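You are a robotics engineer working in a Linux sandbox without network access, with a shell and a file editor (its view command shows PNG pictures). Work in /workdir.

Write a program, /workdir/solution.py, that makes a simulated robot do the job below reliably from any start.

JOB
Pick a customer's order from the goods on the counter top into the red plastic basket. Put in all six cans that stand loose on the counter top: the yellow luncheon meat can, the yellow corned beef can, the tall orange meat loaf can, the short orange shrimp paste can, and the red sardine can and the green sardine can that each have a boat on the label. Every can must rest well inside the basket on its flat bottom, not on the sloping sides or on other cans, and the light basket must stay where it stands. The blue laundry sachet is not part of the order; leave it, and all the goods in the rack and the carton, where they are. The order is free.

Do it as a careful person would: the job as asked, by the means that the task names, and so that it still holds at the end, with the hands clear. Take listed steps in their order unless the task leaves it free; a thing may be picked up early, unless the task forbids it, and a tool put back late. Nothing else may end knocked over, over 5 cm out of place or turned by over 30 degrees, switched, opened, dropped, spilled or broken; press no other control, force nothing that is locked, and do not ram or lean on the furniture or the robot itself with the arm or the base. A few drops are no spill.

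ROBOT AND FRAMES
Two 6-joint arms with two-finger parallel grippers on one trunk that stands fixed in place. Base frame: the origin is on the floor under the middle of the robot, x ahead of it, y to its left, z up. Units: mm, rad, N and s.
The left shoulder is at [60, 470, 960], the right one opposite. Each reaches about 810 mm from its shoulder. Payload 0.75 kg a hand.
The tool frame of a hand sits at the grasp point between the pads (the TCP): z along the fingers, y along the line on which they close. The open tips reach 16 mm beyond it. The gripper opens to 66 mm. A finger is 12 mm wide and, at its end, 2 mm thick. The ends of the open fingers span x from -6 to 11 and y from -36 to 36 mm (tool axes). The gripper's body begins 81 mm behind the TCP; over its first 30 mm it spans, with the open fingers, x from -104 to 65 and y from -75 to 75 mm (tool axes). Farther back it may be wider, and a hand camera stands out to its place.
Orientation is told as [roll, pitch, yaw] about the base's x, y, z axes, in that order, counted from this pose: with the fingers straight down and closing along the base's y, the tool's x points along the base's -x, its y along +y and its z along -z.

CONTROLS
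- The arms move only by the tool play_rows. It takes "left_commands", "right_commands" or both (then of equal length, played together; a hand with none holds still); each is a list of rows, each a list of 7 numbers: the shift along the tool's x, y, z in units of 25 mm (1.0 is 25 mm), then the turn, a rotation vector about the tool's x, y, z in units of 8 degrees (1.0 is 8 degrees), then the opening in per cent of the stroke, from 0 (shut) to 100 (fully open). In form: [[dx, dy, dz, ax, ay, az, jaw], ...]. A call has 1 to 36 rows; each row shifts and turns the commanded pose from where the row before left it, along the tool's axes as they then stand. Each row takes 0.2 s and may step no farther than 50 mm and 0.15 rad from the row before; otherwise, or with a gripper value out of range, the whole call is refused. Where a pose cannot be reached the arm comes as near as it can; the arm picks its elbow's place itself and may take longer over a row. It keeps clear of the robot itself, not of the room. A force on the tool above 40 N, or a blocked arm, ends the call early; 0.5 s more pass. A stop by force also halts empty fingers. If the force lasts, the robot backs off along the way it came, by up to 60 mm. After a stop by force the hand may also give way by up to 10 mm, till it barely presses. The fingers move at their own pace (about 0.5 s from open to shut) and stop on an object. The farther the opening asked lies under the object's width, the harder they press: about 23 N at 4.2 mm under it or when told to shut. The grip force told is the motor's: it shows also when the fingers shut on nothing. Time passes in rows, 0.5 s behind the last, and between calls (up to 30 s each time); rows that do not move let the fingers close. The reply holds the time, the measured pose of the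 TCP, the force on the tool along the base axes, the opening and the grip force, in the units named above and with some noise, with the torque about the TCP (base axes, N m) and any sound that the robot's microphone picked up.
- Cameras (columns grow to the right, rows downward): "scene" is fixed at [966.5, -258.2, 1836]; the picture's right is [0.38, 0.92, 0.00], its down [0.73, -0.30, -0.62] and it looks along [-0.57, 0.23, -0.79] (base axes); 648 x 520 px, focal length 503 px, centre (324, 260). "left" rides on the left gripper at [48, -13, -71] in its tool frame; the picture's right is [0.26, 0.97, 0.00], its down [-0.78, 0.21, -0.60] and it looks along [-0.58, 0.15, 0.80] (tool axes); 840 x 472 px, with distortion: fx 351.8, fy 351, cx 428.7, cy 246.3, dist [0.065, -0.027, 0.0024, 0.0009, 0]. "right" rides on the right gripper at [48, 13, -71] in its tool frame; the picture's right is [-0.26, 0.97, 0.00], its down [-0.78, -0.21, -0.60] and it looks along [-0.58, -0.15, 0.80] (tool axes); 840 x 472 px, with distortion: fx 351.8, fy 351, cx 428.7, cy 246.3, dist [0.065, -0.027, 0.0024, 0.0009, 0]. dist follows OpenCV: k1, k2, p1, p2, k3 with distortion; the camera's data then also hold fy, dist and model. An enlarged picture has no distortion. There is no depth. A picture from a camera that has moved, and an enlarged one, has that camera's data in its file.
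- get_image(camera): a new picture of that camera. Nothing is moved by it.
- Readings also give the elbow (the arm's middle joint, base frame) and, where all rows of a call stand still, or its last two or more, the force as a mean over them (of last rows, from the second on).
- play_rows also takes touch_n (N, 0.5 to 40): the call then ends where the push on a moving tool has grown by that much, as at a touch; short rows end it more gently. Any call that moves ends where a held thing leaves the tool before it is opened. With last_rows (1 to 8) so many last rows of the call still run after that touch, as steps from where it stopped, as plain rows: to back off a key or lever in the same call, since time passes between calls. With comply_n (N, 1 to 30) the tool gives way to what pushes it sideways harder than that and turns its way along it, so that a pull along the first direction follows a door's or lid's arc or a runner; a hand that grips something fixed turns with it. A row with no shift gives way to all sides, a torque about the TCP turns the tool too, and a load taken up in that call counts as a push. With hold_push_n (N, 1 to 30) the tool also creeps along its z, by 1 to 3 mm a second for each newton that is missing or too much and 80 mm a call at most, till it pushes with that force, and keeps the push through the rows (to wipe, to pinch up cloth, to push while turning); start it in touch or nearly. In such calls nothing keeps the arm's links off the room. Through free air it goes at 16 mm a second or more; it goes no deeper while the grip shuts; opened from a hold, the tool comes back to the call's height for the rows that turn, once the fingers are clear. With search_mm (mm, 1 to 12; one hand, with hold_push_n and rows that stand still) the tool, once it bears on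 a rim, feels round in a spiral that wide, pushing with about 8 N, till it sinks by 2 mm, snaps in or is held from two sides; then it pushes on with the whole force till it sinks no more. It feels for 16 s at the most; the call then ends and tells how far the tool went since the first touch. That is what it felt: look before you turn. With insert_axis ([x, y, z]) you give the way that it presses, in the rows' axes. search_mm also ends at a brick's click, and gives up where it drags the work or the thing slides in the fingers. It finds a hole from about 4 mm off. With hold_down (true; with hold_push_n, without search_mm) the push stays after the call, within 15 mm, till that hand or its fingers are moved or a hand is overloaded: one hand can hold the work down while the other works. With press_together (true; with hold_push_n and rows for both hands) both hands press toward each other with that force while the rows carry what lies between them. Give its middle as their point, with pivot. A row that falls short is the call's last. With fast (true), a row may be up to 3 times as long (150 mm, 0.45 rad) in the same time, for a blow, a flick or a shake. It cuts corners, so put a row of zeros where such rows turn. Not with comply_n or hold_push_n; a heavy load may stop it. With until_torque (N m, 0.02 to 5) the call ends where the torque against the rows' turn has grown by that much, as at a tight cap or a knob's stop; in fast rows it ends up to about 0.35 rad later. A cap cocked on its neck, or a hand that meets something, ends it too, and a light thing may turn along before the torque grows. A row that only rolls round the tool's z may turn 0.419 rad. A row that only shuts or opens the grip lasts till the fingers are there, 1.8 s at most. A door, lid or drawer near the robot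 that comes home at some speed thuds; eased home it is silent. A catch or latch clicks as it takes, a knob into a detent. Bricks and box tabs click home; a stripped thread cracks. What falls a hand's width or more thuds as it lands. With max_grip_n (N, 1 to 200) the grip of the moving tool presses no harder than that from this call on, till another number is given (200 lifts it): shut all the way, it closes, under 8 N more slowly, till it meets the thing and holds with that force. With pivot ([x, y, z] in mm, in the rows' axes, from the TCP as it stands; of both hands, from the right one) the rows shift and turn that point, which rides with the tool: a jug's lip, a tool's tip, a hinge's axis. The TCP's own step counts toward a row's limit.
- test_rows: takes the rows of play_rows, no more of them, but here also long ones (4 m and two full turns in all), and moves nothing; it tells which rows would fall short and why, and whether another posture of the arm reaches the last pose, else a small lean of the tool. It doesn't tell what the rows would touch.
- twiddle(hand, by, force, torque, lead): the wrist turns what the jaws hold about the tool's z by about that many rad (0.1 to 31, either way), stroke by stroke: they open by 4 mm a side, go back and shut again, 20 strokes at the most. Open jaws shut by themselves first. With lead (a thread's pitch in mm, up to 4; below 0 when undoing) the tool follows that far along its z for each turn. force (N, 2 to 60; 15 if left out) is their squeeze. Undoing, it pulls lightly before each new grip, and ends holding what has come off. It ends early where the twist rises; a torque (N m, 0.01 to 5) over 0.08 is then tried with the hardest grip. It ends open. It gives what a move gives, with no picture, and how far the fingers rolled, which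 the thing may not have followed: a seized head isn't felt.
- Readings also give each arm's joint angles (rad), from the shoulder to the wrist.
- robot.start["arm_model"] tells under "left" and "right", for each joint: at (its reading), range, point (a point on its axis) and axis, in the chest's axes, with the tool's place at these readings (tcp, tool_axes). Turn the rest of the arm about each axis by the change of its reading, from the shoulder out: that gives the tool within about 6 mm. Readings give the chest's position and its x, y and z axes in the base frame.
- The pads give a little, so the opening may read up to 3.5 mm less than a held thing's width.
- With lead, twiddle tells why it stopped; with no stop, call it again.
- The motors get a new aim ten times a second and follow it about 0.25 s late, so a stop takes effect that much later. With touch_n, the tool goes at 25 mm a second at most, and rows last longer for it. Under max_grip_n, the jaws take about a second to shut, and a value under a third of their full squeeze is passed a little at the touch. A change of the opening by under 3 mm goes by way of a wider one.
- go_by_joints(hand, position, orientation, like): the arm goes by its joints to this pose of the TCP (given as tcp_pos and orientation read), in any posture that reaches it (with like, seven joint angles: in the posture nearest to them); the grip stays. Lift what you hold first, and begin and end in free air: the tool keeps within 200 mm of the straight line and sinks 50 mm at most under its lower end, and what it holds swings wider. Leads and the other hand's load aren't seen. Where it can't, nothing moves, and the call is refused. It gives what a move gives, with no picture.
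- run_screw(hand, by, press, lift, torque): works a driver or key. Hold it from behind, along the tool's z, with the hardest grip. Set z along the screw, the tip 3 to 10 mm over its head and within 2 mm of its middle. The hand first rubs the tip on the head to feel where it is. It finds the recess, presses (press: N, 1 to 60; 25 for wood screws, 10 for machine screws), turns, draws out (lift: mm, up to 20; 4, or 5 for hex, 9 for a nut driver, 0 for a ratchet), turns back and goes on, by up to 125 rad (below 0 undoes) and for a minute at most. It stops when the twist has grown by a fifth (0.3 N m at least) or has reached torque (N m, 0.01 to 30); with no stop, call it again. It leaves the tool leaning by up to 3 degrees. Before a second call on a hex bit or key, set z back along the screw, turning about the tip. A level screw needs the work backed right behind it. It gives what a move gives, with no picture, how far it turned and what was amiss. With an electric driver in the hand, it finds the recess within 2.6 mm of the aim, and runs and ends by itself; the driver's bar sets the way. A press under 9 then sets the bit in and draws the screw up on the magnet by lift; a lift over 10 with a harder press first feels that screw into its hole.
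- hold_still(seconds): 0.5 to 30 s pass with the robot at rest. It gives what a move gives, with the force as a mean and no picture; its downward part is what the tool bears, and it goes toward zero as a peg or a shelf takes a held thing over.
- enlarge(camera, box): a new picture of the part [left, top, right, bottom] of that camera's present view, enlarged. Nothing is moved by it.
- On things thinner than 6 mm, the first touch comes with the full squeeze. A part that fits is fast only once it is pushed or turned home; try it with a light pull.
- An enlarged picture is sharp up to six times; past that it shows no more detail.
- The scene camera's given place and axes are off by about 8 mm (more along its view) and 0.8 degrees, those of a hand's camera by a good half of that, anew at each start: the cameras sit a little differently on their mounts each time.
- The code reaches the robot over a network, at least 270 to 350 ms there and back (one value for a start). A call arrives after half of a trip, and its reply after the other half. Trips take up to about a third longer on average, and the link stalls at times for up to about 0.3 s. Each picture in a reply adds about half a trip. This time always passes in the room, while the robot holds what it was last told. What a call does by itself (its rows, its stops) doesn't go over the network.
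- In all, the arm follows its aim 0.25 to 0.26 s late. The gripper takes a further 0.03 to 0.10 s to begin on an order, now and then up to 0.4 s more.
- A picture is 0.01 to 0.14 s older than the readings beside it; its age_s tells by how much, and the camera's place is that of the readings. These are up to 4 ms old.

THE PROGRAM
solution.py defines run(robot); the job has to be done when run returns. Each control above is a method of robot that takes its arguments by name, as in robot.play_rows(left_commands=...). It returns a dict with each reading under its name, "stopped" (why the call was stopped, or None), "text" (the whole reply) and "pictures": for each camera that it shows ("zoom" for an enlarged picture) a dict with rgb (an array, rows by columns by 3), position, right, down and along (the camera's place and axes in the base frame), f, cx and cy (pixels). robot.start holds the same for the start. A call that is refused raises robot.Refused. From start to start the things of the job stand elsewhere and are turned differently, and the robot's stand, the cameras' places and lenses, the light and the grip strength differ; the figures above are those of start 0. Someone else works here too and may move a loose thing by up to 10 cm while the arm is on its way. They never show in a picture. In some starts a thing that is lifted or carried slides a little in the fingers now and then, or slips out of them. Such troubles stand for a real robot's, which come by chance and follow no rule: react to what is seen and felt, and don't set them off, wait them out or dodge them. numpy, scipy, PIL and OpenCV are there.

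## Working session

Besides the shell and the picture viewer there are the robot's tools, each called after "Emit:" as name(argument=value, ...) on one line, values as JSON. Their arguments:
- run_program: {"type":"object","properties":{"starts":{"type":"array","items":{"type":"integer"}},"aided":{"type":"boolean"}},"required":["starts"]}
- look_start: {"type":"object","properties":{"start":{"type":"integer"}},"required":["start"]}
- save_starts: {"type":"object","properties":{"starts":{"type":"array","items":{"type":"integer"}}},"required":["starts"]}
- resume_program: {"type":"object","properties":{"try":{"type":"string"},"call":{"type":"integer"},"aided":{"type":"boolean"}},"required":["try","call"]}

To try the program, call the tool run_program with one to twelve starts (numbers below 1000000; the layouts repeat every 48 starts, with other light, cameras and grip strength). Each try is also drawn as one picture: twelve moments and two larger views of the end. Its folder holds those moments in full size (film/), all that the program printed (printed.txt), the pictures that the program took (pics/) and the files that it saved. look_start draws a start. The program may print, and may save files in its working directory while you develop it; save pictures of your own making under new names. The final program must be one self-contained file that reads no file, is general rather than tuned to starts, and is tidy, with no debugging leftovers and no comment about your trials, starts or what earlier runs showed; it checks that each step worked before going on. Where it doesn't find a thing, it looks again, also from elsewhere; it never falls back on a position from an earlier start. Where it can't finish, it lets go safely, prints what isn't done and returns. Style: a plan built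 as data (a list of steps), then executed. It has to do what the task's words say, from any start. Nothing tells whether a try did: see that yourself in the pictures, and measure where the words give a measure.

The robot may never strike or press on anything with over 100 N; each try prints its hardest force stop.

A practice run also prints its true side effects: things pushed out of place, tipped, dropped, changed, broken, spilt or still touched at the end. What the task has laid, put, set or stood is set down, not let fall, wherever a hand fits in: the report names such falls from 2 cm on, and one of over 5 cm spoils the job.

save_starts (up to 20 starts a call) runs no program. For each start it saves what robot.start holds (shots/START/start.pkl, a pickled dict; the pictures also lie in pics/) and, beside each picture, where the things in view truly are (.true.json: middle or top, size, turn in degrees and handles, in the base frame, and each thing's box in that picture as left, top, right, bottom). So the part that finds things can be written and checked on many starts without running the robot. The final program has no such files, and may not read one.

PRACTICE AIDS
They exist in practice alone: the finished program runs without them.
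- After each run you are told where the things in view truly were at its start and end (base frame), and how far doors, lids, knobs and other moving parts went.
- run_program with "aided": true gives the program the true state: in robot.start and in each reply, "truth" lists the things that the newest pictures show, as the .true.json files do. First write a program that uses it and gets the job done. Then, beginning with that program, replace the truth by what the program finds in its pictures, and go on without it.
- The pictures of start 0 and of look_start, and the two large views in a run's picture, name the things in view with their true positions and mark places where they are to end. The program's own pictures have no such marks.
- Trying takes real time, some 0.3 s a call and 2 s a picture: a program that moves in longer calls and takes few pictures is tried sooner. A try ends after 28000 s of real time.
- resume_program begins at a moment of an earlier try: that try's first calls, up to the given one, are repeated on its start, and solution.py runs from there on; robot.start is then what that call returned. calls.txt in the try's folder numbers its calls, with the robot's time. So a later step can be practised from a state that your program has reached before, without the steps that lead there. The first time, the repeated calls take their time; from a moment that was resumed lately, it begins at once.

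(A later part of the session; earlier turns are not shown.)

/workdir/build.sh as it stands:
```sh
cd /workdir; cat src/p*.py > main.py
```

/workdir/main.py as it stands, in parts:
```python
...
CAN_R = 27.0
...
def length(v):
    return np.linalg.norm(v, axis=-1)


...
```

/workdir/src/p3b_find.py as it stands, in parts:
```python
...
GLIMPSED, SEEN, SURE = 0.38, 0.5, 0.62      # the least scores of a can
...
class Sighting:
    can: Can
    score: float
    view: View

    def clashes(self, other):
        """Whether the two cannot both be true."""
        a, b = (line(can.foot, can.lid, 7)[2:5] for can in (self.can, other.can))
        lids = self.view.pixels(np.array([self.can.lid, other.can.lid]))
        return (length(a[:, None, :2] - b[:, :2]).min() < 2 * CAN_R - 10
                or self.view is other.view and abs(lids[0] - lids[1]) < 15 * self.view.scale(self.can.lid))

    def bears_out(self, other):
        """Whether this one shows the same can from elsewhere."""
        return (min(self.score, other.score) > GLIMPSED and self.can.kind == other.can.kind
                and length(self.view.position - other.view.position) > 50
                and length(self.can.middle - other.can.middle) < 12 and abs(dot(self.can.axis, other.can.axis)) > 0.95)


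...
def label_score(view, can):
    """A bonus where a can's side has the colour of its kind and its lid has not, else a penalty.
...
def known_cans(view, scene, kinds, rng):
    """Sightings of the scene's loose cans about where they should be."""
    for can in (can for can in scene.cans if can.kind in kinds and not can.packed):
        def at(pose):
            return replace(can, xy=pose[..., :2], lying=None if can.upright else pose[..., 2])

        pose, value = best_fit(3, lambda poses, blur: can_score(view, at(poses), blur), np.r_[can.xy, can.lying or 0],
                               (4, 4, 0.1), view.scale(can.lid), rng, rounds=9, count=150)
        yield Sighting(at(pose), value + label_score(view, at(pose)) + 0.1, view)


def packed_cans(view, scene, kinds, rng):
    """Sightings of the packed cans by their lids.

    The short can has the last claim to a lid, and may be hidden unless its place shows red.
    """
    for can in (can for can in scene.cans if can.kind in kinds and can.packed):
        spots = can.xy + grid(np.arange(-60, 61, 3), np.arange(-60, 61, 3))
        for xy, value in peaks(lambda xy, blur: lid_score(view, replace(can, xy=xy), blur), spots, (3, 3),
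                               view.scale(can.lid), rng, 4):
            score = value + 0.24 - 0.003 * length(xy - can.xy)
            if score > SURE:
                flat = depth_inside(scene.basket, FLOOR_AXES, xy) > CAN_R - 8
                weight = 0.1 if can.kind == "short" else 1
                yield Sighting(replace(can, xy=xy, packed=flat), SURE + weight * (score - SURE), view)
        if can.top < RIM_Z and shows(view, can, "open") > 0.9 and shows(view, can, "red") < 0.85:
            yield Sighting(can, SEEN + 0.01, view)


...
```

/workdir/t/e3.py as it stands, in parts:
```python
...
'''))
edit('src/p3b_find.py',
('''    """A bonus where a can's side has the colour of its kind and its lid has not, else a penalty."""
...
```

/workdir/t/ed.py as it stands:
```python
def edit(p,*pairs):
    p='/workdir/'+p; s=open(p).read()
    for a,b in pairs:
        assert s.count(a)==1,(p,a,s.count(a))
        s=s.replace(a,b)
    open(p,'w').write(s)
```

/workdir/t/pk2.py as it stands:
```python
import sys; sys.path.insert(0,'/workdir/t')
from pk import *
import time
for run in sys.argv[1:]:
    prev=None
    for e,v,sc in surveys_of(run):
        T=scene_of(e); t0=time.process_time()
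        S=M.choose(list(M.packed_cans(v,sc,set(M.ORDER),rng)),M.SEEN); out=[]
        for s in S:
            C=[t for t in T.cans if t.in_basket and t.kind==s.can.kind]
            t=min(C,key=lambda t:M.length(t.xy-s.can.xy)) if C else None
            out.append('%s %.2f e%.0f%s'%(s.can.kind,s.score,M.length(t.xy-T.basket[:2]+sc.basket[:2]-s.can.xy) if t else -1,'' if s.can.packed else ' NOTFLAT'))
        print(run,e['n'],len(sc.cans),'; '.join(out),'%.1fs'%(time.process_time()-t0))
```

```bash
cd /workdir/t && cat > e1.py <<'E'
from ed import edit
edit('src/p3b_find.py',('''    view: View

''','''    view: View
    known: Can = None               # the can of the scene that it is taken for

'''),
('''        return (length(a[:, None, :2] - b[:, :2]).min() < 2 * CAN_R - 10
''','''        return (length(a[:, None, :2] - b[:, :2]).min() < 2 * CAN_R - 10 or self.known and self.known is other.known
'''),
('''        return (min(self.score, other.score) > GLIMPSED and self.can.kind == other.can.kind
''','''        return (min(self.score, other.score) > GLIMPSED and self.can.kind == other.can.kind
                and not any(sighting.can is sighting.known for sighting in (self, other))
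'''),
('SURE + weight * (score - SURE), view)','SURE + weight * (score - SURE), view, can)'),
('yield Sighting(can, SEEN + 0.01, view)','yield Sighting(can, SURE - 0.01, view, can)'),
('label_score(view, at(pose)) + 0.1, view)','label_score(view, at(pose)) + 0.1, view, can)'))
E
python e1.py; cd ..; sh build.sh; python t/pk2.py runs/026_start53 runs/026_start55 & python t/pk2.py runs/026_start58 runs/026_start49; wait; grep -h "look_at\|SURVEY" runs/026_start58/notes.txt runs/026_start74/notes.txt | cut -c1-250
```

```text
runs/026_start58 81 1 green 1.05 e1 0.2s
runs/026_start58 112 2 green 1.00 e1; short 0.65 e3 0.4s
runs/026_start58 143 3 green 1.00 e1; yellow 0.90 e2; short 0.64 e3 0.6s
runs/026_start58 173 4 green 1.00 e1; yellow 0.90 e2; orange 0.84 e2; short 0.64 e3 0.6s
runs/026_start58 203 5 green 0.98 e1; red 0.96 e1; yellow 0.89 e2; orange 0.85 e2; short 0.64 e3 0.8s
runs/026_start58 233 6 red 0.94 e1; green 0.93 e1; yellow 0.90 e2; orange 0.84 e2; yellow 0.78 e1; short 0.63 e3 0.8s
runs/026_start49 80 1 short 0.66 e1 0.1s
runs/026_start49 112 2 green 1.05 e1; short 0.66 e1 0.3s
runs/026_start49 144 3 green 1.04 e1; orange 1.02 e2; short 0.66 e1 0.5s
runs/026_start49 163 3 green 1.04 e1; orange 1.02 e2; short 0.66 e1 0.4s
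runs/026_start49 192 4 orange 1.02 e2; green 1.00 e1; yellow 0.89 e2; short 0.66 e1 0.5s
runs/026_start49 222 5 red 1.02 e2; orange 1.01 e2; green 0.96 e2; yellow 0.90 e2; short 0.66 e1 0.6s
runs/026_start49 251 6 red 1.02 e2; orange 0.95 e2; green 0.95 e1; yellow 0.94 e2; yellow 0.90 e2; short 0.66 e1 1.1s
runs/026_start53 53 1 short 0.65 e3 0.2s
runs/026_start53 92 2 yellow 0.87 e2; yellow 0.83 e49 0.3s
runs/026_start53 142 3 yellow 0.87 e2; yellow 0.84 e50; short 0.64 e117 0.5s
runs/026_start53 173 4 green 0.95 e2; yellow 0.87 e2; yellow 0.84 e50; short 0.64 e113 0.7s
runs/026_start53 210 4 green 0.96 e-1; yellow 0.87 e2; yellow 0.85 e48; short 0.64 e112 0.7s
runs/026_start53 241 5 green 0.92 e-1; orange 0.86 e4; yellow 0.85 e3; yellow 0.83 e51; short 0.64 e116 0.8s
runs/026_start53 273 4 green 0.87 e73; orange 0.86 e10; yellow 0.85 e9; short 0.64 e144 0.8s
runs/026_start55 87 1 short 0.65 e4 0.2s
runs/026_start55 118 2 yellow 1.05 e2; short 0.65 e4 0.4s
runs/026_start55 150 3 yellow 1.00 e2; yellow 0.96 e1; short 0.64 e4 0.5s
runs/026_start55 180 4 orange 0.97 e2; yellow 0.96 e1; yellow 0.88 e2; short 0.63 e4 0.7s
runs/026_start55 210 5 red 0.97 e3; yellow 0.94 e1; orange 0.93 e2; yellow 0.87 e1; short 0.63 e5 0.6s
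runs/026_start55 243 6 red 0.97 e3; green 0.96 e1; orange 0.94 e2; yellow 0.93 e1; yellow 0.90 e2; short 0.63 e4 1.0s
  look_at 11 [437.4  82.6] left
  look_at 15 [437.4  82.6] right
SURVEY 25 t38 cpu24 yellow[367, 276] e4; green[389, -184] e2; orange[548, -243] e1; short[485, -141] e1; red[541, 311] e4; yellow[583, 411] e4 | scores [0.87, 0.85, 0.84, 0.83, 0.74, 0.71]
SURVEY 53 t120 cpu69 short[485, -141] e1; yellow[367, 276] e4; orange[548, -243] e1; red[541, 311] e4; yellow[583, 411] e4; green[381, -121] e3 | scores [0.97, 0.97, 0.95, 0.85, 0.82, 0.69]
SURVEY 85 t180 cpu87 green[482, 137]P e2; yellow[367, 276] e4; short[485, -141] e1; orange[548, -243] e1; red[541, 311] e4; yellow[583, 411] e4 | scores [1.04, 0.97, 0.97, 0.95, 0.85, 0.82]
SURVEY 116 t238 cpu105 green[482, 138]P e3; yellow[367, 276] e4; orange[548, -243] e1; red[541, 311] e4; yellow[583, 411] e4; short[472, 73]P e1 | scores [1.0, 0.97, 0.95, 0.85, 0.82, 0.65]
SURVEY 147 t299 cpu125 green[482, 138]P e3; yellow[367, 276] e4; orange[548, -243] e1; yellow[481, 6]P e1; red[541, 311] e4; short[472, 73]P e1 | scores [1.0, 0.97, 0.95, 0.88, 0.86, 0.64]
SURVEY 177 t357 cpu144 green[482, 138]P e3; yellow[367, 276] e4; yellow[481, 6]P e1; red[541, 311] e4; orange[420, 7]P e2; short[472, 72]P e1 | scores [1.0, 0.96, 0.9, 0.85, 0.84, 0.64]
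SURVEY 207 t414 cpu164 green[482, 138]P e3; yellow[367, 276] e4; red[414, 137]P e3; yellow[481, 6]P e1; orange[420, 7]P e2; short[472, 72]P e1 | scores [0.98, 0.96, 0.95, 0.89, 0.85, 0.64]
SURVEY 237 t470 cpu182 red[414, 137]P e3; green[482, 138]P e3; yellow[481, 6]P e1; orange[420, 7]P e2; yellow[399, 69]P e2; short[471, 72]P e1 | scores [0.95, 0.94, 0.9, 0.84, 0.77, 0.64]
  look_at 11 [477.9 112.1] left
  look_at 15 [477.9 112.1] right
SURVEY 25 t40 cpu24 yellow[546, 586] e9; red[501, 455] e9; yellow[421, 392] e9; orange[514, -137] e11; short[608, -145] e12; green[394, -195] e10 | scores [0.84, 0.83, 0.82, 0.82, 0.79, 0.76]
SURVEY 49 t118 cpu61 yellow[546, 586] e9; red[501, 455] e9; yellow[421, 392] e9; orange[514, -137] e11; green[394, -195] e10; short[603, -136] e13 | scores [0.94, 0.93, 0.92, 0.92, 0.87, 0.64]
SURVEY 76 t188 cpu95 yellow[546, 586] e9; red[501, 455] e9; yellow[421, 392] e9; orange[424, -79] e10; short[600, -128] e12; green[394, -195] e10 | scores [0.94, 0.93, 0.92, 0.88, 0.88, 0.86]
SURVEY 108 t266 cpu131 orange[563, 95]P e12; yellow[546, 586] e9; red[501, 455] e9; yellow[421, 392] e9; short[600, -128] e12; green[394, -195] e10 | scores [0.99, 0.94, 0.92, 0.92, 0.89, 0.86]
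SURVEY 137 t324 cpu150 orange[563, 95]P e12; yellow[546, 586] e9; red[501, 455] e9; yellow[421, 392] e9; green[394, -195] e10; short[393, -67] e10 | scores [1.01, 0.94, 0.92, 0.92, 0.86, 0.82]
SURVEY 169 t389 cpu171 orange[564, 95]P e12; yellow[546, 586] e9; red[501, 455] e9; yellow[421, 392] e9; green[394, -195] e10; short[432, 87]P e11 | scores [1.0, 0.93, 0.92, 0.92, 0.86, 0.65]
SURVEY 197 t445 cpu191 orange[564, 95]P e12; yellow[546, 586] e9; red[501, 455] e9; yellow[421, 392] e9; green[423, -80] e10; short[432, 87]P e11 | scores [1.0, 0.94, 0.92, 0.92, 0.84, 0.66]
SURVEY 227 t504 cpu211 orange[564, 94]P e12; green[492, 72]P e11; yellow[546, 586] e9; red[501, 455] e9; yellow[421, 392] e9; short[432, 87]P e10 | scores [0.98, 0.95, 0.93, 0.92, 0.91, 0.64]
SURVEY 257 t570 cpu239 orange[564, 94]P e13; yellow[402, 150]P e11; green[492, 72]P e11; yellow[546, 586] e9; red[501, 455] e9; short[432, 87]P e11 | scores [0.99, 0.98, 0.96, 0.93, 0.92, 0.64]
SURVEY 287 t631 cpu257 yellow[402, 150]P e11; orange[564, 94]P e13; yellow[546, 586] e9; green[493, 72]P e12; red[464, 169]P e12; short[432, 87]P e11 | scores [0.98, 0.97, 0.93, 0.93, 0.9, 0.64]
SURVEY 320 t696 cpu276 yellow[402, 150]P e11; green[493, 72]P e12; orange[564, 94]P e13; red[464, 169]P e12; yellow[526, 150]P e12; short[432, 87]P e11 | scores [0.98, 0.94, 0.89, 0.89, 0.81, 0.64]
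```

Emit:
run_program(starts=[53,48,52,54,56,60,63], aided=true)

```text
start 53: the program ran to its end; ended at 440 s after 222 calls; force stops 3, the hardest at 40 N; side effects: none; picture: runs/027_start53/film.png
truly, at the start (base frame, mm): shrimp paste can middle [612.0, -204.0, 947.0], turned -17.0 degrees; plastic basket middle [504.0, 20.0, 963.0], turned -177.0 degrees; luncheon meat can middle [482.0, 204.0, 964.0], turned 82.0 degrees; boat-label sardine can middle [408.0, -220.0, 964.0], turned -67.0 degrees; boat-label sardine can middle [588.0, 202.0, 964.0], turned 76.0 degrees; corned beef can middle [469.0, 410.0, 964.0], turned 165.0 degrees; meat loaf can middle [479.0, -324.0, 964.0], turned 160.0 degrees; red basket handle middle [501.0, 84.0, 1010.0], turned to -0.0 degrees (shut 0.0, open 180.0)
truly, at the end (base frame, mm): shrimp paste can middle [548.0, 67.0, 950.0], turned 15.0 degrees; plastic basket middle [505.0, 20.0, 963.0], turned -177.0 degrees; luncheon meat can middle [592.0, 20.0, 967.0], turned 82.0 degrees; boat-label sardine can middle [486.0, 61.0, 967.0], turned -57.0 degrees; boat-label sardine can middle [537.0, -12.0, 967.0], turned 88.0 degrees; corned beef can middle [423.0, 32.0, 967.0], turned 155.0 degrees; meat loaf can middle [462.0, -23.0, 967.0], turned -150.0 degrees
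truly, parts that move: red basket handle turns from 0 (shut) to 180 (open) degrees: -0 at the start, -0 to -0 on the way, -0 at the end; sardine carton right flap turns from 0 (shut) to 194 (open) degrees: 186 at the start, 186 to 186 on the way, 186 at the end; sardine carton front flap turns from 0 (shut) to 252 (open) degrees: 248 at the start, 248 to 248 on the way, 248 at the end; cloth drawer slides from 0 (shut) to 280 (open) mm: 0 at the start, 0 to 0 on the way, 0 at the end; card drawer slides from 0 (shut) to 280 (open) mm: 0 at the start, 0 to 0 on the way, 0 at the end; sardine carton left flap turns from 0 (shut) to 194 (open) degrees: 186 at the start, 186 to 186 on the way, 186 at the end

start 48: the program ran to its end; ended at 445 s after 211 calls; force stops 0; side effects: none; picture: runs/027_start48/film.png
truly, at the start (base frame, mm): shrimp paste can middle [581.0, -216.0, 947.0], turned -178.0 degrees; plastic basket middle [489.0, 59.0, 963.0], turned -99.0 degrees; luncheon meat can middle [480.0, 264.0, 964.0], turned -73.0 degrees; boat-label sardine can middle [411.0, -214.0, 964.0], turned 5.0 degrees; boat-label sardine can middle [631.0, 334.0, 964.0], turned 29.0 degrees; corned beef can middle [444.0, 421.0, 964.0], turned 23.0 degrees; meat loaf can middle [417.0, -308.0, 964.0], turned -47.0 degrees; red basket handle middle [425.0, 69.0, 1010.0], turned to -0.0 degrees (shut 0.0, open 180.0)
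truly, at the end (base frame, mm): shrimp paste can middle [538.0, 73.0, 950.0], turned 161.0 degrees; plastic basket middle [489.0, 59.0, 963.0], turned -99.0 degrees; luncheon meat can middle [462.0, 53.0, 967.0], turned -123.0 degrees; boat-label sardine can middle [468.0, -15.0, 967.0], turned 25.0 degrees; boat-label sardine can middle [513.0, 138.0, 967.0], turned 59.0 degrees; corned beef can middle [453.0, 114.0, 967.0], turned 3.0 degrees; meat loaf can middle [535.0, 8.0, 967.0], turned -77.0 degrees; red basket handle middle [426.0, 69.0, 1010.0], turned to -0.0 degrees (shut 0.0, open 180.0)
truly, parts that move: red basket handle turns from 0 (shut) to 180 (open) degrees: -0 at the start, -0 to -0 on the way, -0 at the end; sardine carton front flap turns from 0 (shut) to 252 (open) degrees: 248 at the start, 248 to 248 on the way, 248 at the end; sardine carton right flap turns from 0 (shut) to 194 (open) degrees: 186 at the start, 186 to 186 on the way, 186 at the end; cloth drawer slides from 0 (shut) to 280 (open) mm: 0 at the start, 0 to 0 on the way, 0 at the end; card drawer slides from 0 (shut) to 280 (open) mm: 0 at the start, 0 to 0 on the way, 0 at the end; sardine carton left flap turns from 0 (shut) to 194 (open) degrees: 186 at the start, 186 to 186 on the way, 186 at the end

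start 52: the program ran to its end; ended at 446 s after 217 calls; force stops 3, the hardest at 40 N; side effects: none; picture: runs/027_start52/film.png
truly, at the start (base frame, mm): shrimp paste can middle [593.0, -280.0, 947.0], turned -19.0 degrees; plastic basket middle [499.0, 9.0, 963.0], turned 174.0 degrees; luncheon meat can middle [442.0, 262.0, 964.0], turned -108.0 degrees; boat-label sardine can middle [449.0, -185.0, 964.0], turned -135.0 degrees; boat-label sardine can middle [574.0, 198.0, 964.0], turned 57.0 degrees; corned beef can middle [526.0, 290.0, 964.0], turned -44.0 degrees; meat loaf can middle [502.0, -341.0, 964.0], turned 98.0 degrees; red basket handle middle [506.0, 73.0, 1010.0], turned to -0.0 degrees (shut 0.0, open 180.0)
truly, at the end (base frame, mm): shrimp paste can middle [548.0, 50.0, 950.0], turned 62.0 degrees; plastic basket middle [499.0, 9.0, 963.0], turned 174.0 degrees; luncheon meat can middle [584.0, -4.0, 967.0], turned -128.0 degrees; boat-label sardine can middle [481.0, 55.0, 967.0], turned -135.0 degrees; boat-label sardine can middle [421.0, 26.0, 967.0], turned 68.0 degrees; corned beef can middle [524.0, -17.0, 967.0], turned -54.0 degrees; meat loaf can middle [455.0, -29.0, 967.0], turned 138.0 degrees
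truly, parts that move: red basket handle turns from 0 (shut) to 180 (open) degrees: -0 at the start, -0 to -0 on the way, -0 at the end; sardine carton right flap turns from 0 (shut) to 194 (open) degrees: 186 at the start, 186 to 186 on the way, 186 at the end; sardine carton front flap turns from 0 (shut) to 252 (open) degrees: 248 at the start, 248 to 248 on the way, 248 at the end; cloth drawer slides from 0 (shut) to 280 (open) mm: 0 at the start, 0 to 0 on the way, 0 at the end; card drawer slides from 0 (shut) to 280 (open) mm: 0 at the start, 0 to 0 on the way, 0 at the end; sardine carton left flap turns from 0 (shut) to 194 (open) degrees: 186 at the start, 186 to 186 on the way, 186 at the end

start 54: the program ran to its end; ended at 501 s after 235 calls; force stops 0; side effects: none; picture: runs/027_start54/film.png
truly, at the start (base frame, mm): shrimp paste can middle [588.0, -57.0, 947.0], turned -84.0 degrees; plastic basket middle [425.0, 121.0, 963.0], turned -92.0 degrees; luncheon meat can middle [360.0, 431.0, 964.0], turned 5.0 degrees; boat-label sardine can middle [340.0, -196.0, 964.0], turned -24.0 degrees; boat-label sardine can middle [434.0, 332.0, 964.0], turned -160.0 degrees; corned beef can middle [403.0, 589.0, 964.0], turned -123.0 degrees; meat loaf can middle [526.0, -189.0, 964.0], turned -86.0 degrees; red basket handle middle [361.0, 124.0, 1010.0], turned to -0.0 degrees (shut 0.0, open 180.0); sardine carton front flap middle [593.0, 400.0, 983.0], turned to 248.0 degrees (shut 0.0, open 252.0); card drawer middle [448.0, 432.0, 848.0], slid to 0.0 (shut 0.0, open 280.0); price card middle [630.0, -350.0, 920.0], turned -82.0 degrees
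truly, at the end (base frame, mm): shrimp paste can middle [461.0, 57.0, 950.0], turned -157.0 degrees; plastic basket middle [426.0, 121.0, 963.0], turned -93.0 degrees; luncheon meat can middle [380.0, 121.0, 967.0], turned -85.0 degrees; boat-label sardine can middle [394.0, 53.0, 967.0], turned -23.0 degrees; boat-label sardine can middle [462.0, 186.0, 967.0], turned -131.0 degrees; corned beef can middle [396.0, 188.0, 967.0], turned 177.0 degrees; meat loaf can middle [463.0, 118.0, 967.0], turned -66.0 degrees; red basket handle middle [362.0, 124.0, 1010.0], turned to -0.0 degrees (shut 0.0, open 180.0)
truly, parts that move: red basket handle turns from 0 (shut) to 180 (open) degrees: -0 at the start, -0 to -0 on the way, -0 at the end; sardine carton front flap turns from 0 (shut) to 252 (open) degrees: 248 at the start, 248 to 248 on the way, 248 at the end; card drawer slides from 0 (shut) to 280 (open) mm: 0 at the start, 0 to 0 on the way, 0 at the end; sardine carton right flap turns from 0 (shut) to 194 (open) degrees: 186 at the start, 186 to 186 on the way, 186 at the end; cloth drawer slides from 0 (shut) to 280 (open) mm: 0 at the start, 0 to 0 on the way, 0 at the end; sardine carton left flap turns from 0 (shut) to 194 (open) degrees: 186 at the start, 186 to 186 on the way, 186 at the end

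start 56: the program ran to its end; ended at 487 s after 229 calls; force stops 0; side effects: none; picture: runs/027_start56/film.png
truly, at the start (base frame, mm): shrimp paste can middle [570.0, -339.0, 947.0], turned -28.0 degrees; plastic basket middle [443.0, -22.0, 963.0], turned 105.0 degrees; luncheon meat can middle [414.0, 205.0, 964.0], turned -17.0 degrees; boat-label sardine can middle [434.0, -260.0, 964.0], turned 148.0 degrees; boat-label sardine can middle [530.0, 323.0, 964.0], turned 28.0 degrees; corned beef can middle [383.0, 390.0, 964.0], turned 109.0 degrees; meat loaf can middle [486.0, -368.0, 964.0], turned -179.0 degrees; card drawer middle [498.0, 432.0, 848.0], slid to 0.0 (shut 0.0, open 280.0); sardine carton front flap middle [643.0, 400.0, 983.0], turned to 248.0 degrees (shut 0.0, open 252.0); fish-label sardine can middle [698.0, 487.0, 968.0], turned -92.0 degrees
truly, at the end (base frame, mm): shrimp paste can middle [470.0, 40.0, 950.0], turned 32.0 degrees; plastic basket middle [445.0, -21.0, 963.0], turned 106.0 degrees; luncheon meat can middle [404.0, 49.0, 967.0], turned -17.0 degrees; boat-label sardine can middle [413.0, -81.0, 967.0], turned 145.0 degrees; boat-label sardine can middle [400.0, -14.0, 967.0], turned -38.0 degrees; corned beef can middle [487.0, -19.0, 967.0], turned 68.0 degrees; meat loaf can middle [481.0, -93.0, 967.0], turned 161.0 degrees
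truly, parts that move: card drawer slides from 0 (shut) to 280 (open) mm: 0 at the start, 0 to 0 on the way, 0 at the end; sardine carton front flap turns from 0 (shut) to 252 (open) degrees: 248 at the start, 248 to 248 on the way, 248 at the end; red basket handle turns from 0 (shut) to 180 (open) degrees: -0 at the start, -0 to -0 on the way, -0 at the end; cloth drawer slides from 0 (shut) to 280 (open) mm: 0 at the start, 0 to 0 on the way, 0 at the end; sardine carton right flap turns from 0 (shut) to 194 (open) degrees: 186 at the start, 186 to 186 on the way, 186 at the end; sardine carton left flap turns from 0 (shut) to 194 (open) degrees: 186 at the start, 186 to 186 on the way, 186 at the end
Trouble: the can slipped out of the fingers.

start 60: the program ran to its end; ended at 460 s after 215 calls; force stops 0; side effects: none; picture: runs/027_start60/film.png
truly, at the start (base frame, mm): shrimp paste can middle [527.0, -331.0, 947.0], turned -120.0 degrees; plastic basket middle [445.0, 18.0, 963.0], turned -176.0 degrees; luncheon meat can middle [314.0, 329.0, 964.0], turned -12.0 degrees; boat-label sardine can middle [399.0, -233.0, 964.0], turned -162.0 degrees; boat-label sardine can middle [385.0, 188.0, 964.0], turned -72.0 degrees; corned beef can middle [531.0, 386.0, 964.0], turned 160.0 degrees; meat loaf can middle [323.0, -330.0, 964.0], turned 154.0 degrees; card drawer middle [448.0, 282.0, 848.0], slid to 0.0 (shut 0.0, open 280.0); sardine carton front flap middle [593.0, 250.0, 983.0], turned to 248.0 degrees (shut 0.0, open 252.0); coin middle [600.0, 610.0, 921.0], turned -90.0 degrees; price card middle [630.0, -500.0, 920.0], turned -82.0 degrees; fish-label sardine can middle [648.0, 337.0, 968.0], turned -92.0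 degrees; coin middle [635.0, 585.0, 921.0], turned -20.0 degrees; sardine carton left flap middle [705.0, 421.0, 1017.0], turned to 186.0 degrees (shut 0.0, open 194.0); red basket handle middle [441.0, 82.0, 1010.0], turned to -0.0 degrees (shut 0.0, open 180.0)
truly, at the end (base frame, mm): shrimp paste can middle [496.0, 67.0, 950.0], turned -111.0 degrees; plastic basket middle [446.0, 18.0, 963.0], turned -176.0 degrees; luncheon meat can middle [426.0, 58.0, 967.0], turned -62.0 degrees; boat-label sardine can middle [409.0, -27.0, 967.0], turned -122.0 degrees; boat-label sardine can middle [531.0, 12.0, 967.0], turned -63.0 degrees; corned beef can middle [367.0, 21.0, 967.0], turned 160.0 degrees; meat loaf can middle [470.0, 1.0, 967.0], turned 133.0 degrees; red basket handle middle [442.0, 83.0, 1010.0], turned to -0.0 degrees (shut 0.0, open 180.0)
truly, parts that move: card drawer slides from 0 (shut) to 280 (open) mm: 0 at the start, 0 to 0 on the way, 0 at the end; sardine carton front flap turns from 0 (shut) to 252 (open) degrees: 248 at the start, 248 to 248 on the way, 248 at the end; sardine carton left flap turns from 0 (shut) to 194 (open) degrees: 186 at the start, 186 to 186 on the way, 186 at the end; red basket handle turns from 0 (shut) to 180 (open) degrees: -0 at the start, -0 to -0 on the way, -0 at the end; sardine carton right flap turns from 0 (shut) to 194 (open) degrees: 186 at the start, 186 to 186 on the way, 186 at the end; cloth drawer slides from 0 (shut) to 280 (open) mm: 0 at the start, 0 to 0 on the way, 0 at the end

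start 63: the program ran to its end; ended at 685 s after 272 calls; force stops 1, the hardest at 40 N; side effects: none; picture: runs/027_start63/film.png
truly, at the start (base frame, mm): shrimp paste can middle [465.0, -233.0, 947.0], turned -80.0 degrees; plastic basket middle [415.0, -16.0, 963.0], turned -163.0 degrees; luncheon meat can middle [298.0, 189.0, 964.0], turned 32.0 degrees; boat-label sardine can middle [313.0, -217.0, 964.0], turned -91.0 degrees; boat-label sardine can middle [646.0, 200.0, 964.0], turned -13.0 degrees; corned beef can middle [343.0, 348.0, 964.0], turned 44.0 degrees; meat loaf can middle [346.0, -339.0, 964.0], turned 4.0 degrees; red basket handle middle [396.0, 45.0, 1010.0], turned to -0.0 degrees (shut 0.0, open 180.0); sardine carton front flap middle [543.0, 400.0, 983.0], turned to 248.0 degrees (shut 0.0, open 252.0); cloth drawer middle [398.0, -141.0, 848.0], slid to 0.0 (shut 0.0, open 280.0); fish-label sardine can middle [598.0, 487.0, 968.0], turned -92.0 degrees; sardine carton left flap middle [655.0, 571.0, 1017.0], turned to 186.0 degrees (shut 0.0, open 194.0); fish-label sardine can middle [655.0, 487.0, 968.0], turned -163.0 degrees; fish-label sardine can middle [655.0, 429.0, 968.0], turned 19.0 degrees; fish-label sardine can middle [655.0, 371.0, 968.0], turned 2.0 degrees; sardine carton middle [655.0, 400.0, 970.0], turned -90.0 degrees
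truly, at the end (base frame, mm): shrimp paste can middle [433.0, 41.0, 950.0], turned -38.0 degrees; plastic basket middle [413.0, -18.0, 963.0], turned -161.0 degrees; luncheon meat can middle [369.0, 11.0, 967.0], turned 34.0 degrees; boat-label sardine can middle [493.0, 18.0, 967.0], turned -109.0 degrees; boat-label sardine can middle [332.0, -45.0, 967.0], turned -103.0 degrees; corned beef can middle [400.0, -72.0, 967.0], turned 5.0 degrees; meat loaf can middle [462.0, -36.0, 967.0], turned 5.0 degrees; red basket handle middle [392.0, 43.0, 1010.0], turned to -0.0 degrees (shut 0.0, open 180.0); cloth drawer middle [398.0, -141.0, 848.0], slid to 0.0 (shut 0.0, open 280.0); card drawer middle [398.0, 432.0, 848.0], slid to 0.0 (shut 0.0, open 280.0)
truly, parts that move: red basket handle turns from 0 (shut) to 180 (open) degrees: -0 at the start, -0 to -0 on the way, -0 at the end; sardine carton front flap turns from 0 (shut) to 252 (open) degrees: 248 at the start, 248 to 248 on the way, 248 at the end; cloth drawer slides from 0 (shut) to 280 (open) mm: 0 at the start, 0 to 0 on the way, 0 at the end; sardine carton left flap turns from 0 (shut) to 194 (open) degrees: 186 at the start, 186 to 186 on the way, 186 at the end; sardine carton right flap turns from 0 (shut) to 194 (open) degrees: 186 at the start, 182.9 to 186 on the way, 182.9 at the end; card drawer slides from 0 (shut) to 280 (open) mm: 0 at the start, 0 to 0 on the way, 0 at the end
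```

```bash
cd /workdir; cp -r src src_027; python t/place.py runs/027*; grep -h "^END" runs/027*/notes.txt | cut -c1-260; grep "STOP\|!!\|SOUND" runs/027*/notes.txt | cut -c1-140; grep -v "^   loc\|^PLAN" runs/027_start63/notes.txt | cut -c1-270 | head -50
```

```text
n 42 radial/tangential error mean [0.2 0.1] sd [2.2 1.9] max 6.3
read miss mean [1.  1.5] sd [3.6 4.3]
planned wall [ 9.   9.2  9.2 10.3 10.6 10.8 10.8 11.1 11.3 11.4 11.7 11.8] 
got [ 3.9  6.   7.   7.4  8.2  8.3  9.8  9.8  9.9  9.9 10.3 10.3]
[[ 0.3  1.8 -0.2 -0.2]
 [-0.7  2.5  0.5 -1.2]] [1.9 1.6]
END t442 calls 211 cpu 158 [('short', 15.9, 0, 923.0), ('yellow', 37.8, 0, 923.0), ('green', 17.8, 0, 923.0), ('red', 12.0, 0, 923.0), ('yellow', 9.9, 0, 923.0), ('orange', 3.3, 0, 923.0)]
END t444 calls 217 cpu 154 [('short', 9.9, 0, 923.0), ('yellow', 9.8, 0, 923.0), ('green', 18.0, 0, 923.0), ('red', 15.1, 0, 923.0), ('yellow', 36.9, 0, 923.0), ('orange', 14.9, 0, 923.0)]
END t438 calls 222 cpu 150 [('short', 10.7, 0, 923.0), ('yellow', 8.8, 0, 923.0), ('green', 20.9, 0, 923.0), ('red', 26.1, 0, 923.0), ('yellow', 10.3, 0, 923.0), ('orange', 14.5, 0, 923.0)]
END t498 calls 235 cpu 181 [('short', 8.6, 0, 923.0), ('yellow', 18.0, 0, 923.0), ('green', 11.9, 0, 923.0), ('red', 10.5, 0, 923.0), ('yellow', 10.7, 0, 923.0), ('orange', 26.9, 0, 923.0)]
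END t485 calls 229 cpu 202 [('short', 11.6, 0, 923.0), ('yellow', 10.6, 0, 923.0), ('green', 7.0, 0, 923.0), ('red', 21.1, 0, 923.0), ('yellow', 22.7, 0, 923.0), ('orange', 12.9, 0, 923.0)]
END t457 calls 215 cpu 163 [('short', 6.8, 0, 923.0), ('yellow', 21.4, 0, 923.0), ('green', 14.8, 0, 923.0), ('red', 9.3, 0, 923.0), ('yellow', 15.9, 0, 923.0), ('orange', 42.6, 0, 923.0)]
END t683 calls 272 cpu 308 [('short', 8.9, 0, 923.0), ('yellow', 17.8, 0, 923.0), ('green', 7.7, 0, 923.0), ('red', 10.6, 0, 923.0), ('yellow', 13.5, 0, 923.0), ('orange', 23.4, 0, 923.0)]
runs/027_start52/notes.txt:   STOP 76 stopped in row 4 (left hand): the force on the tool passed its limit at 40 N (the readings are from af
runs/027_start52/notes.txt:   STOP 78 stopped in row 3 (left hand): the force on the tool passed its limit at 40 N (the readings are from af
runs/027_start52/notes.txt:   STOP 86 stopped in row 1 (left hand): the force on the tool passed its limit at 40 N (the readings are from af
runs/027_start53/notes.txt:   STOP 77 stopped in row 4 (left hand): the force on the tool passed its limit at 40 N (the readings are from af
runs/027_start53/notes.txt:   STOP 80 stopped in row 3 (left hand): the force on the tool passed its limit at 40 N (the readings are from af
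runs/027_start53/notes.txt:   STOP 146 stopped in row 2 (right hand): the force on the tool passed its limit at 40 N (the readings are from 
runs/027_start56/notes.txt:   STOP 129 stopped in row 7 (right hand): the held thing left the tool; the commanded pose is now the measured o
runs/027_start56/notes.txt:!! 130 Trouble: the can slipped out of the fingers.
runs/027_start63/notes.txt:   STOP 49 stopped in row 3 (right hand): the force on the tool passed its limit at 40 N (the readings are from a
  look_at 11 [420.2  -8.7] left
  look_at 15 [420.2  -8.7] right
FIX 20 basket [419.8 -20. ] 199 (array([415., -16.]), -163.0) carton [661.8 412.4] [655. 400.] sachet [749.5 -48.2] shift [ -0.4 -11.3   7.7] drift {'left': array([-4.3,  4.1,  0. ]), 'right': array([ 4.3, -4.1,  0. ])} twist [array([ 0.9, -0.3,  3. ]), array([-3.2, -0.
  look_at 25 [647.1 206.5] None
  look_at 29 [419.8 -20. ] None
SURVEY 33 t76 cpu31 yellow[342, 348] e1; yellow[303, 180] e10; short[472, -238] e9; orange[356, -346] e13; green[321, -224] e11; red[656, 202] e10 | scores [0.78, 0.72, 0.7, 0.69, 0.67, 0.6]
MOVE 33 t76 right short[472, -238] [30. 35.  0.] -> short[441, 34]P [70. 35.  0.] depth 14.0 0.0  
   shut 43 w 52.4 F [ 0.2 -0.1  7.8]
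   load 45 clear 0.82 foot moved [ 0.7 -0.1 -0.4] axis [-0.5  0.7 -0. ]  err [-2.1 -0.4  2.1] w 52.4 ('true-read', array([-7.2, 11. , -0.9]), 'tilt', 1)
   load 47 clear 0.72 foot moved [ 0.6  0.4 -0.2] axis [-0.7  0.8  0. ]  err [ 2.7 -0.8  1. ] w 52.4 ('true-read', array([-13.5,   9.4,  -3.6]), 'tilt', 1)
   STOP 49 stopped in row 3 (right hand): the force on the tool passed its limit at 40 N (the readings are from after the stop); the commanded pose is now the measured one []
   load 53 clear 0.90 foot moved [ 0.5  0.4 -0.4] axis [-0.6 -0.1 -0. ]  err [-1.5 -1.5 -1.6] w 52.4 ('true-read', array([-12.8,  10.2,  -3.8]), 'tilt', 2)
   open 54 place [449.2  32.9 926.4] err [-0.   1.1  7.8] F [ 4.1  5.6 10.8]
  look_at 65 [655.7 201.7] None
SURVEY 69 t182 cpu95 yellow[342, 348] e1; yellow[303, 180] e10; orange[356, -346] e12; green[321, -224] e11; short[439, 41]P e3; red[647, 206] e7 | scores [0.88, 0.82, 0.79, 0.77, 0.65, 0.58]
MOVE 69 t182 right green[321, -224] [40. 47.  0.] -> green[498, 10]P [20. 47.  0.] depth 14.0 0.0  
   shut 79 w 52.4 F [-1.6 -5.   3. ]
   load 81 clear 1.03 foot moved [ 0.9  0.2 -0.3] axis [-0.6  0.1 -0. ]  err [-2.4 -1.7  1.3] w 52.4 ('true-read', array([-8.1,  8. , -0.1]), 'tilt', 1)
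   load 83 clear 0.98 foot moved [ 0.4 -0.4 -0.4] axis [-0.3  0.4 -0. ]  err [-1.3 -2.1  0.2] w 52.4 ('true-read', array([-12.8,  10.2,  -3. ]), 'tilt', 1)
   load 88 clear 0.95 foot moved [ 0.4 -0.4 -0.5] axis [-0.2  0.3 -0. ]  err [-2.1 -1.1  4.2] w 52.4 ('true-read', array([-11. ,  10.6,  -3.6]), 'tilt', 0)
   open 89 place [509.5   9.4 926. ] err [ 3.3  1.4 13.2] F [-1.7 -2.1  9.1]
  look_at 100 [647.1 206.4] None
SURVEY 104 t285 cpu145 green[499, 18]P e2; yellow[342, 348] e1; yellow[303, 180] e10; orange[356, -346] e12; short[439, 42]P e2; red[647, 206] e7 | scores [0.89, 0.88, 0.82, 0.79, 0.63, 0.58]
MOVE 104 t285 left yellow[342, 348] [-20.  41.   0.] -> yellow[408, -71]P [-60.  41.   0.] depth 14.0 0.0  
   shut 116 w 52.7 F [1.6 0.4 9.8]
   load 118 clear 0.82 foot moved [0.8 0.2 0.1] axis [ 0.1 -0.   0. ]  err [-0.2  0.7  0.6] w 52.7 ('true-read', array([-3.2, -0.8, -0.8]), 'tilt', 1)
   load 120 clear 0.81 foot moved [-0.9  0.6  0.2] axis [ 0.6 -0.2 -0. ]  err [2.1 1.1 0.6] w 52.7 ('true-read', array([-3.6, -1.5,  0. ]), 'tilt', 1)
   load 125 clear 0.77 foot moved [-1.2  0.6  0.2] axis [ 0.9 -0.1 -0. ]  err [ 1.4 -0.5  5.2] w 52.7 ('true-read', array([-3.5, -1.2, -1.1]), 'tilt', 1)
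   open 126 place [405.1 -67.1 923.4] err [ 1.  -2.1 11.4] F [ 5.5 -8.2  2.5]
  look_at 137 [647.1 206.5] None
SURVEY 141 t386 cpu192 yellow[403, -72]P e5; green[499, 19]P e2; yellow[303, 180] e10; orange[356, -346] e12; short[439, 42]P e2; red[647, 206] e6 | scores [1.06, 0.91, 0.82, 0.79, 0.63, 0.58]
MOVE 141 t386 right orange[356, -346] [20. 28.  0.] -> orange[468, -41]P [20. 28.  0.] depth 14.0 0.0  
   shut 151 w 52.5 F [-3.2 -2.1  5.1]
   load 153 clear 0.80 foot moved [ 0.4 -0.1 -0.8] axis [-0.7  0.1 -0. ]  err [ 0.  -0.1  1.2] w 52.5 ('true-read', array([-7. ,  7.9, -1. ]), 'tilt', 1)
   load 155 clear 0.78 foot moved [ 2.1 -1.  -1.1] axis [-1.1  0.7 -0.1]  err [-0.3 -1.8 -0.2] w 52.5 ('true-read', array([-14.2,   8.4,  -4.9]), 'tilt', 3)
   load 160 clear 0.88 foot moved [ 0.3 -0.4 -0.7] axis [-0.6  0.2  0. ]  err [-0.7 -1.5 -1.2] w 52.5 ('true-read', array([-11.1,   9.1,  -4. ]), 'tilt', 1)
   open 161 place [476.8 -43.9 926.5] err [ 1.5 -0.8  8.3] F [12.7 13.8  6.2]
  look_at 172 [647.1 206.4] None
SURVEY 176 t464 cpu219 yellow[403, -72]P e5; orange[467, -36]P e2; green[499, 19]P e2; yellow[303, 180] e10; short[438, 42]P e2; red[647, 206] e7 | scores [1.07, 0.96, 0.89, 0.82, 0.63, 0.59]
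MOVE 176 t464 left yellow[303, 180] [-50.  20.   0.] -> yellow[378, 10]P [-50.  20.   0.] depth 14.0 0.0  
   shut 188 w 52.8 F [ 8.  -8.8 -0.1]
   load 190 clear 0.81 foot moved [ 0.3 -1.9 -0.5] axis [-0.1  1.1 -0. ]  err [-0.8  1.5  1.3] w 52.8 ('true-read', array([-2.5, -0.1, -0.3]), 'tilt', 0)
   load 192 clear 0.81 foot moved [-0.3  0.4  0. ] axis [-0.   0.1 -0. ]  err [0.2 0.3 0.9] w 52.8 ('true-read', array([-2.9, -1.2, -0.8]), 'tilt', 0)
   load 197 clear 0.83 foot moved [-0.6  0.4  0.1] axis [ 0.1  0.2 -0. ]  err [-0.7  0.2  0.4] w 52.8 ('true-read', array([-3.2, -1.3, -0.8]), 'tilt', 1)
   open 198 place [376.2  15.6 923.5] err [0.8 0.8 6.9] F [ 13.5 -19.5   6.7]
  look_at 209 [647.1 206.5] None
SURVEY 213 t542 cpu249 yellow[403, -72]P e5; orange[467, -36]P e2; yellow[374, 11]P e4; green[499, 19]P e2; short[438, 42]P e2; red[647, 206] e7 | scores [1.01, 0.96, 0.92, 0.89, 0.63, 0.58]
MOVE 213 t542 left red[647, 206] [10. 75. -0.] -> red[513, 183] [10. 75. -0.] depth 36.0 18.0 slant drawn
   shut 227 w 52.7 F [-9.8  7.6  3.1]
   open 230 place [512.2 181.4 919. ] err [ 0.3 -0.3  1.3] F [ 3.  -1.6  4.9]
```

View /workdir/runs/027_start63/film.png

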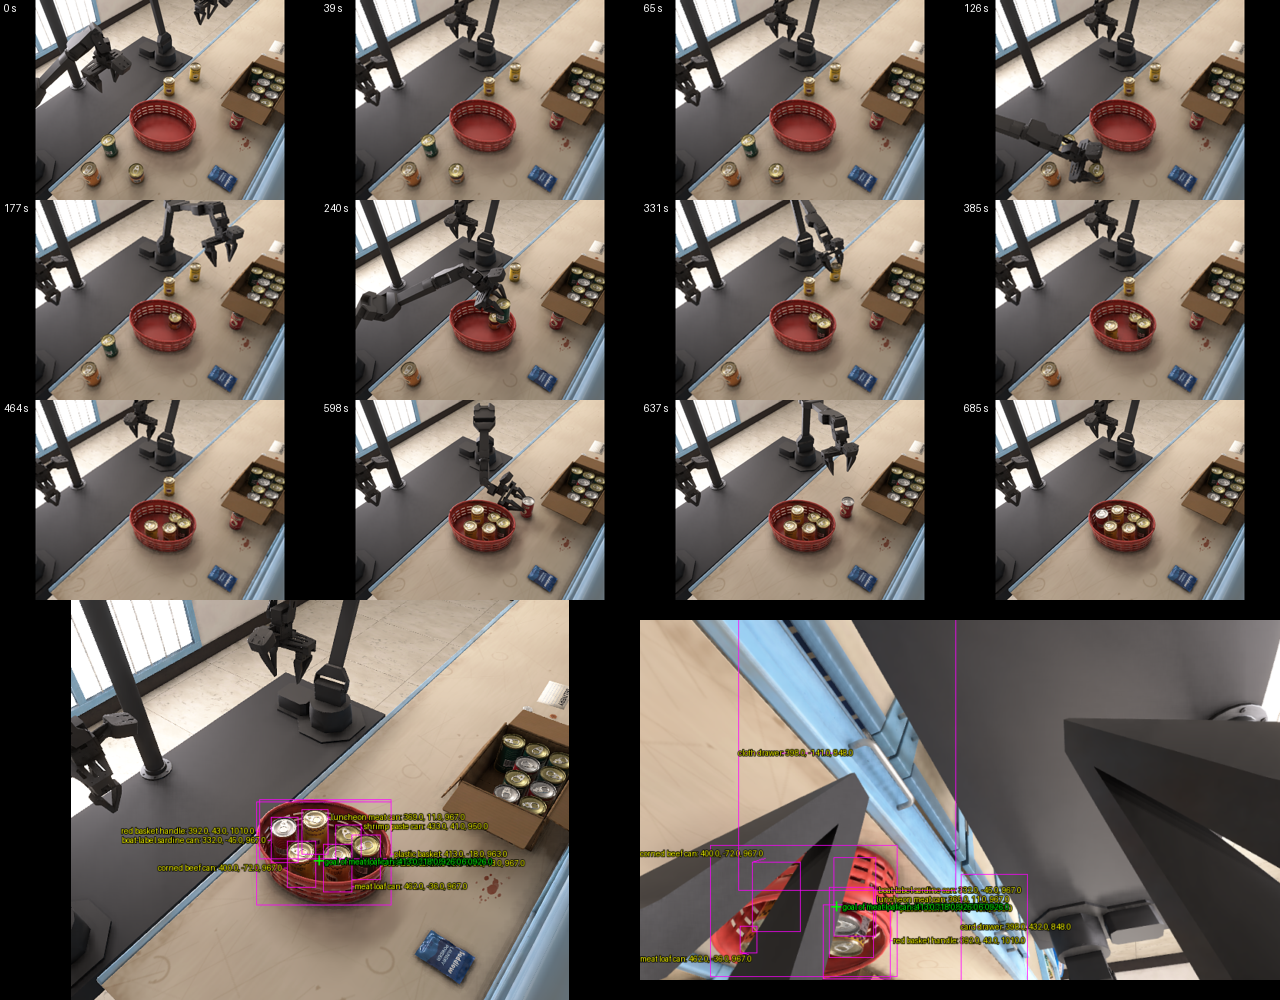

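```bash
cd /workdir && cat t/bmove.py; python t/bmove.py runs/026* runs/027* | cut -c1-220; grep -v "^PLAN" runs/027_start63/notes.txt | cut -c1-270 | tail -28
```

```text
import sys,pickle,numpy as np
for run in sys.argv[1:]:
    L=pickle.load(open(run+'/log.pkl','rb')); last=None; out=[]
    for e in L:
        b=e['things'].get('basket')
        if b:
            now=(*b['centre'],b['yaw'])
            if now!=last: out.append((e['n'],e['tag'],now)); last=now
    print(run,out)
runs/026_start49 [(1, '', (495.0, 205.0, 963.0, 174.0)), (74, '', (495.0, 204.0, 963.0, 174.0)), (75, '', (496.0, 204.0, 963.0, 174.0))]
runs/026_start51 [(1, '', (529.0, -63.0, 963.0, -15.0))]
runs/026_start53 [(1, '', (504.0, 20.0, 963.0, -177.0)), (46, '', (505.0, 20.0, 963.0, -177.0)), (47, '', (505.0, 21.0, 963.0, -177.0)), (85, '', (505.0, 20.0, 963.0, -177.0)), (137, '', (504.0, 20.0, 963.0, -177.0)), (1
runs/026_start55 [(1, '', (503.0, -25.0, 963.0, -95.0))]
runs/026_start58 [(1, '', (445.0, 73.0, 963.0, 92.0))]
runs/026_start62 [(1, '', (386.0, 145.0, 963.0, 97.0))]
runs/026_start74 [(1, '', (474.0, 114.0, 963.0, -14.0)), (98, '', (475.0, 114.0, 963.0, -14.0)), (160, '', (475.0, 113.0, 963.0, -14.0))]
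runs/027_start48 [(1, '', (489.0, 59.0, 963.0, -99.0))]
runs/027_start52 [(1, '', (499.0, 9.0, 963.0, 174.0))]
runs/027_start53 [(1, '', (504.0, 20.0, 963.0, -177.0)), (84, '', (505.0, 20.0, 963.0, -177.0))]
runs/027_start54 [(1, '', (425.0, 121.0, 963.0, -92.0)), (104, '', (425.0, 121.0, 963.0, -93.0)), (105, '', (426.0, 121.0, 963.0, -93.0))]
runs/027_start56 [(1, '', (443.0, -22.0, 963.0, 105.0)), (45, '', (444.0, -21.0, 963.0, 106.0)), (78, '', (445.0, -21.0, 963.0, 106.0))]
runs/027_start60 [(1, '', (445.0, 18.0, 963.0, -176.0)), (50, '', (445.0, 19.0, 963.0, -176.0)), (80, '', (446.0, 19.0, 963.0, -176.0)), (81, '', (446.0, 18.0, 963.0, -176.0)), (111, '', (446.0, 19.0, 963.0, -176.0)), (1
runs/027_start63 [(1, '', (415.0, -16.0, 963.0, -163.0)), (161, '', (416.0, -16.0, 963.0, -163.0)), (228, '', (413.0, -19.0, 963.0, -161.0)), (262, '', (413.0, -18.0, 963.0, -161.0))]
   loc 185 d4 clear 0.85 moved [-3.1  2.7  3.3] lid-tcp [-4.5  1.1 18.1] err [-0.5  1.1  0.7] ('seen-true', array([1.9, 1.6, 0.8]))
   loc 187 d4 clear 0.83 moved [-0.  -0.7 -0.4] lid-tcp [-1.6 -0.2 15.2] err [ 0.6 -0.7 -0.9] ('seen-true', array([1.9, 0.8, 0.4]))
   shut 188 w 52.8 F [ 8.  -8.8 -0.1]
   load 190 clear 0.81 foot moved [ 0.3 -1.9 -0.5] axis [-0.1  1.1 -0. ]  err [-0.8  1.5  1.3] w 52.8 ('true-read', array([-2.5, -0.1, -0.3]), 'tilt', 0)
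   load 192 clear 0.81 foot moved [-0.3  0.4  0. ] axis [-0.   0.1 -0. ]  err [0.2 0.3 0.9] w 52.8 ('true-read', array([-2.9, -1.2, -0.8]), 'tilt', 0)
   load 197 clear 0.83 foot moved [-0.6  0.4  0.1] axis [ 0.1  0.2 -0. ]  err [-0.7  0.2  0.4] w 52.8 ('true-read', array([-3.2, -1.3, -0.8]), 'tilt', 1)
   open 198 place [376.2  15.6 923.5] err [0.8 0.8 6.9] F [ 13.5 -19.5   6.7]
  look_at 209 [647.1 206.5] None
SURVEY 213 t542 cpu249 yellow[403, -72]P e5; orange[467, -36]P e2; yellow[374, 11]P e4; green[499, 19]P e2; short[438, 42]P e2; red[647, 206] e7 | scores [1.01, 0.96, 0.92, 0.89, 0.63, 0.58]
MOVE 213 t542 left red[647, 206] [10. 75. -0.] -> red[513, 183] [10. 75. -0.] depth 36.0 18.0 slant drawn
   loc 220 d7 clear 0.69 moved [ 4.4 -6.3 -1.6] lid-tcp [75.5 -5.3 17.9] err [-1.  -0.2 -1.8] ('seen-true', array([ 1. ,  4.2, -1.8]))
   loc 222 d4 clear 0.75 moved [-0.1 -0.4  0. ] lid-tcp [71.  -0.1 15.7] err [-0.5 -0.4 -0.7] ('seen-true', array([ 0.6,  3.9, -1.8]))
   loc 224 d4 clear 0.76 moved [-0.3 -0.1 -0.2] lid-tcp [43.6 -0.2 25.9] err [-0.5 -0.4 -2.4] ('seen-true', array([ 0.6,  3.9, -2. ]))
   loc 226 d4 clear 0.74 moved [0.4 0.2 0.9] lid-tcp [18.1 -0.3 31.6] err [-0.7 -0.1 -1.8] ('seen-true', array([ 1.2,  4.2, -1.1]))
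   shut 227 w 52.7 F [-9.8  7.6  3.1]
   open 230 place [512.2 181.4 919. ] err [ 0.3 -0.3  1.3] F [ 3.  -1.6  4.9]
SURVEY 241 t617 cpu283 yellow[402, -76]P e5; yellow[371, 7]P e4; orange[465, -38]P e3; red[512, 180] e2; green[495, 18]P e1; short[435, 39]P e3 | scores [0.98, 0.95, 0.94, 0.92, 0.88, 0.63]
MOVE 241 t617 left red[512, 180] [-20.  28.   0.] -> red[339, -47]P [-110.   28.    0.] depth 14.0 0.0  
   loc 243 d11 clear 0.76 moved [ 8.  -6.3 -2.3] lid-tcp [ 96.    0.7 -99.6] err [-1.8 -0.9 -0.2] ('seen-true', array([ 4.7, -0.5, -2.6]))
   loc 248 d7 clear 0.77 moved [-2.1  2.7  3.9] lid-tcp [  5.6   1.1 -28.2] err [ 1.   2.2 -1.4] ('seen-true', array([2. , 2.1, 1.3]))
   loc 250 d4 clear 0.76 moved [-0.5  0.2 -0.7] lid-tcp [ 0.8  1.2 12.4] err [-0.7  1.6 -0.5] ('seen-true', array([1.9, 2.3, 0.6]))
   shut 251 w 52.8 F [ 3.3 -1.5  8.5]
   load 253 clear 0.90 foot moved [ 0.7 -0.  -0.3] axis [-0. -0. -0.]  err [0.7 2.7 1.1] w 52.8 ('true-read', array([-2.5, -2.1, -0.8]), 'tilt', 1)
   load 255 clear 0.87 foot moved [-0.3 -0.1 -0.1] axis [ 0.3 -0.2  0. ]  err [4.  1.9 1.2] w 52.8 ('true-read', array([-2.2,  4.7, -1.4]), 'tilt', 8)
   load 260 clear 0.79 foot moved [-0.4 -0.1 -0.1] axis [ 0.4 -0.2 -0. ]  err [ 1.5  2.7 -1.9] w 52.8 ('true-read', array([-3.5, -2.4, -0.6]), 'tilt', 2)
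   open 261 place [337.1 -44.4 924.1] err [3.4 0.8 5.2] F [ 11.6 -15.9   3.3]
SURVEY 272 t683 cpu308 red[335, -51]P e6; yellow[403, -76]P e5; orange[465, -38]P e3; yellow[371, 7]P e4; green[495, 18]P e2; short[435, 39]P e3 | scores [1.01, 0.99, 0.97, 0.97, 0.9, 0.64]
END t683 calls 272 cpu 308 [('short', 8.9, 0, 923.0), ('yellow', 17.8, 0, 923.0), ('green', 7.7, 0, 923.0), ('red', 10.6, 0, 923.0), ('yellow', 13.5, 0, 923.0), ('orange', 23.4, 0, 923.0)]
```

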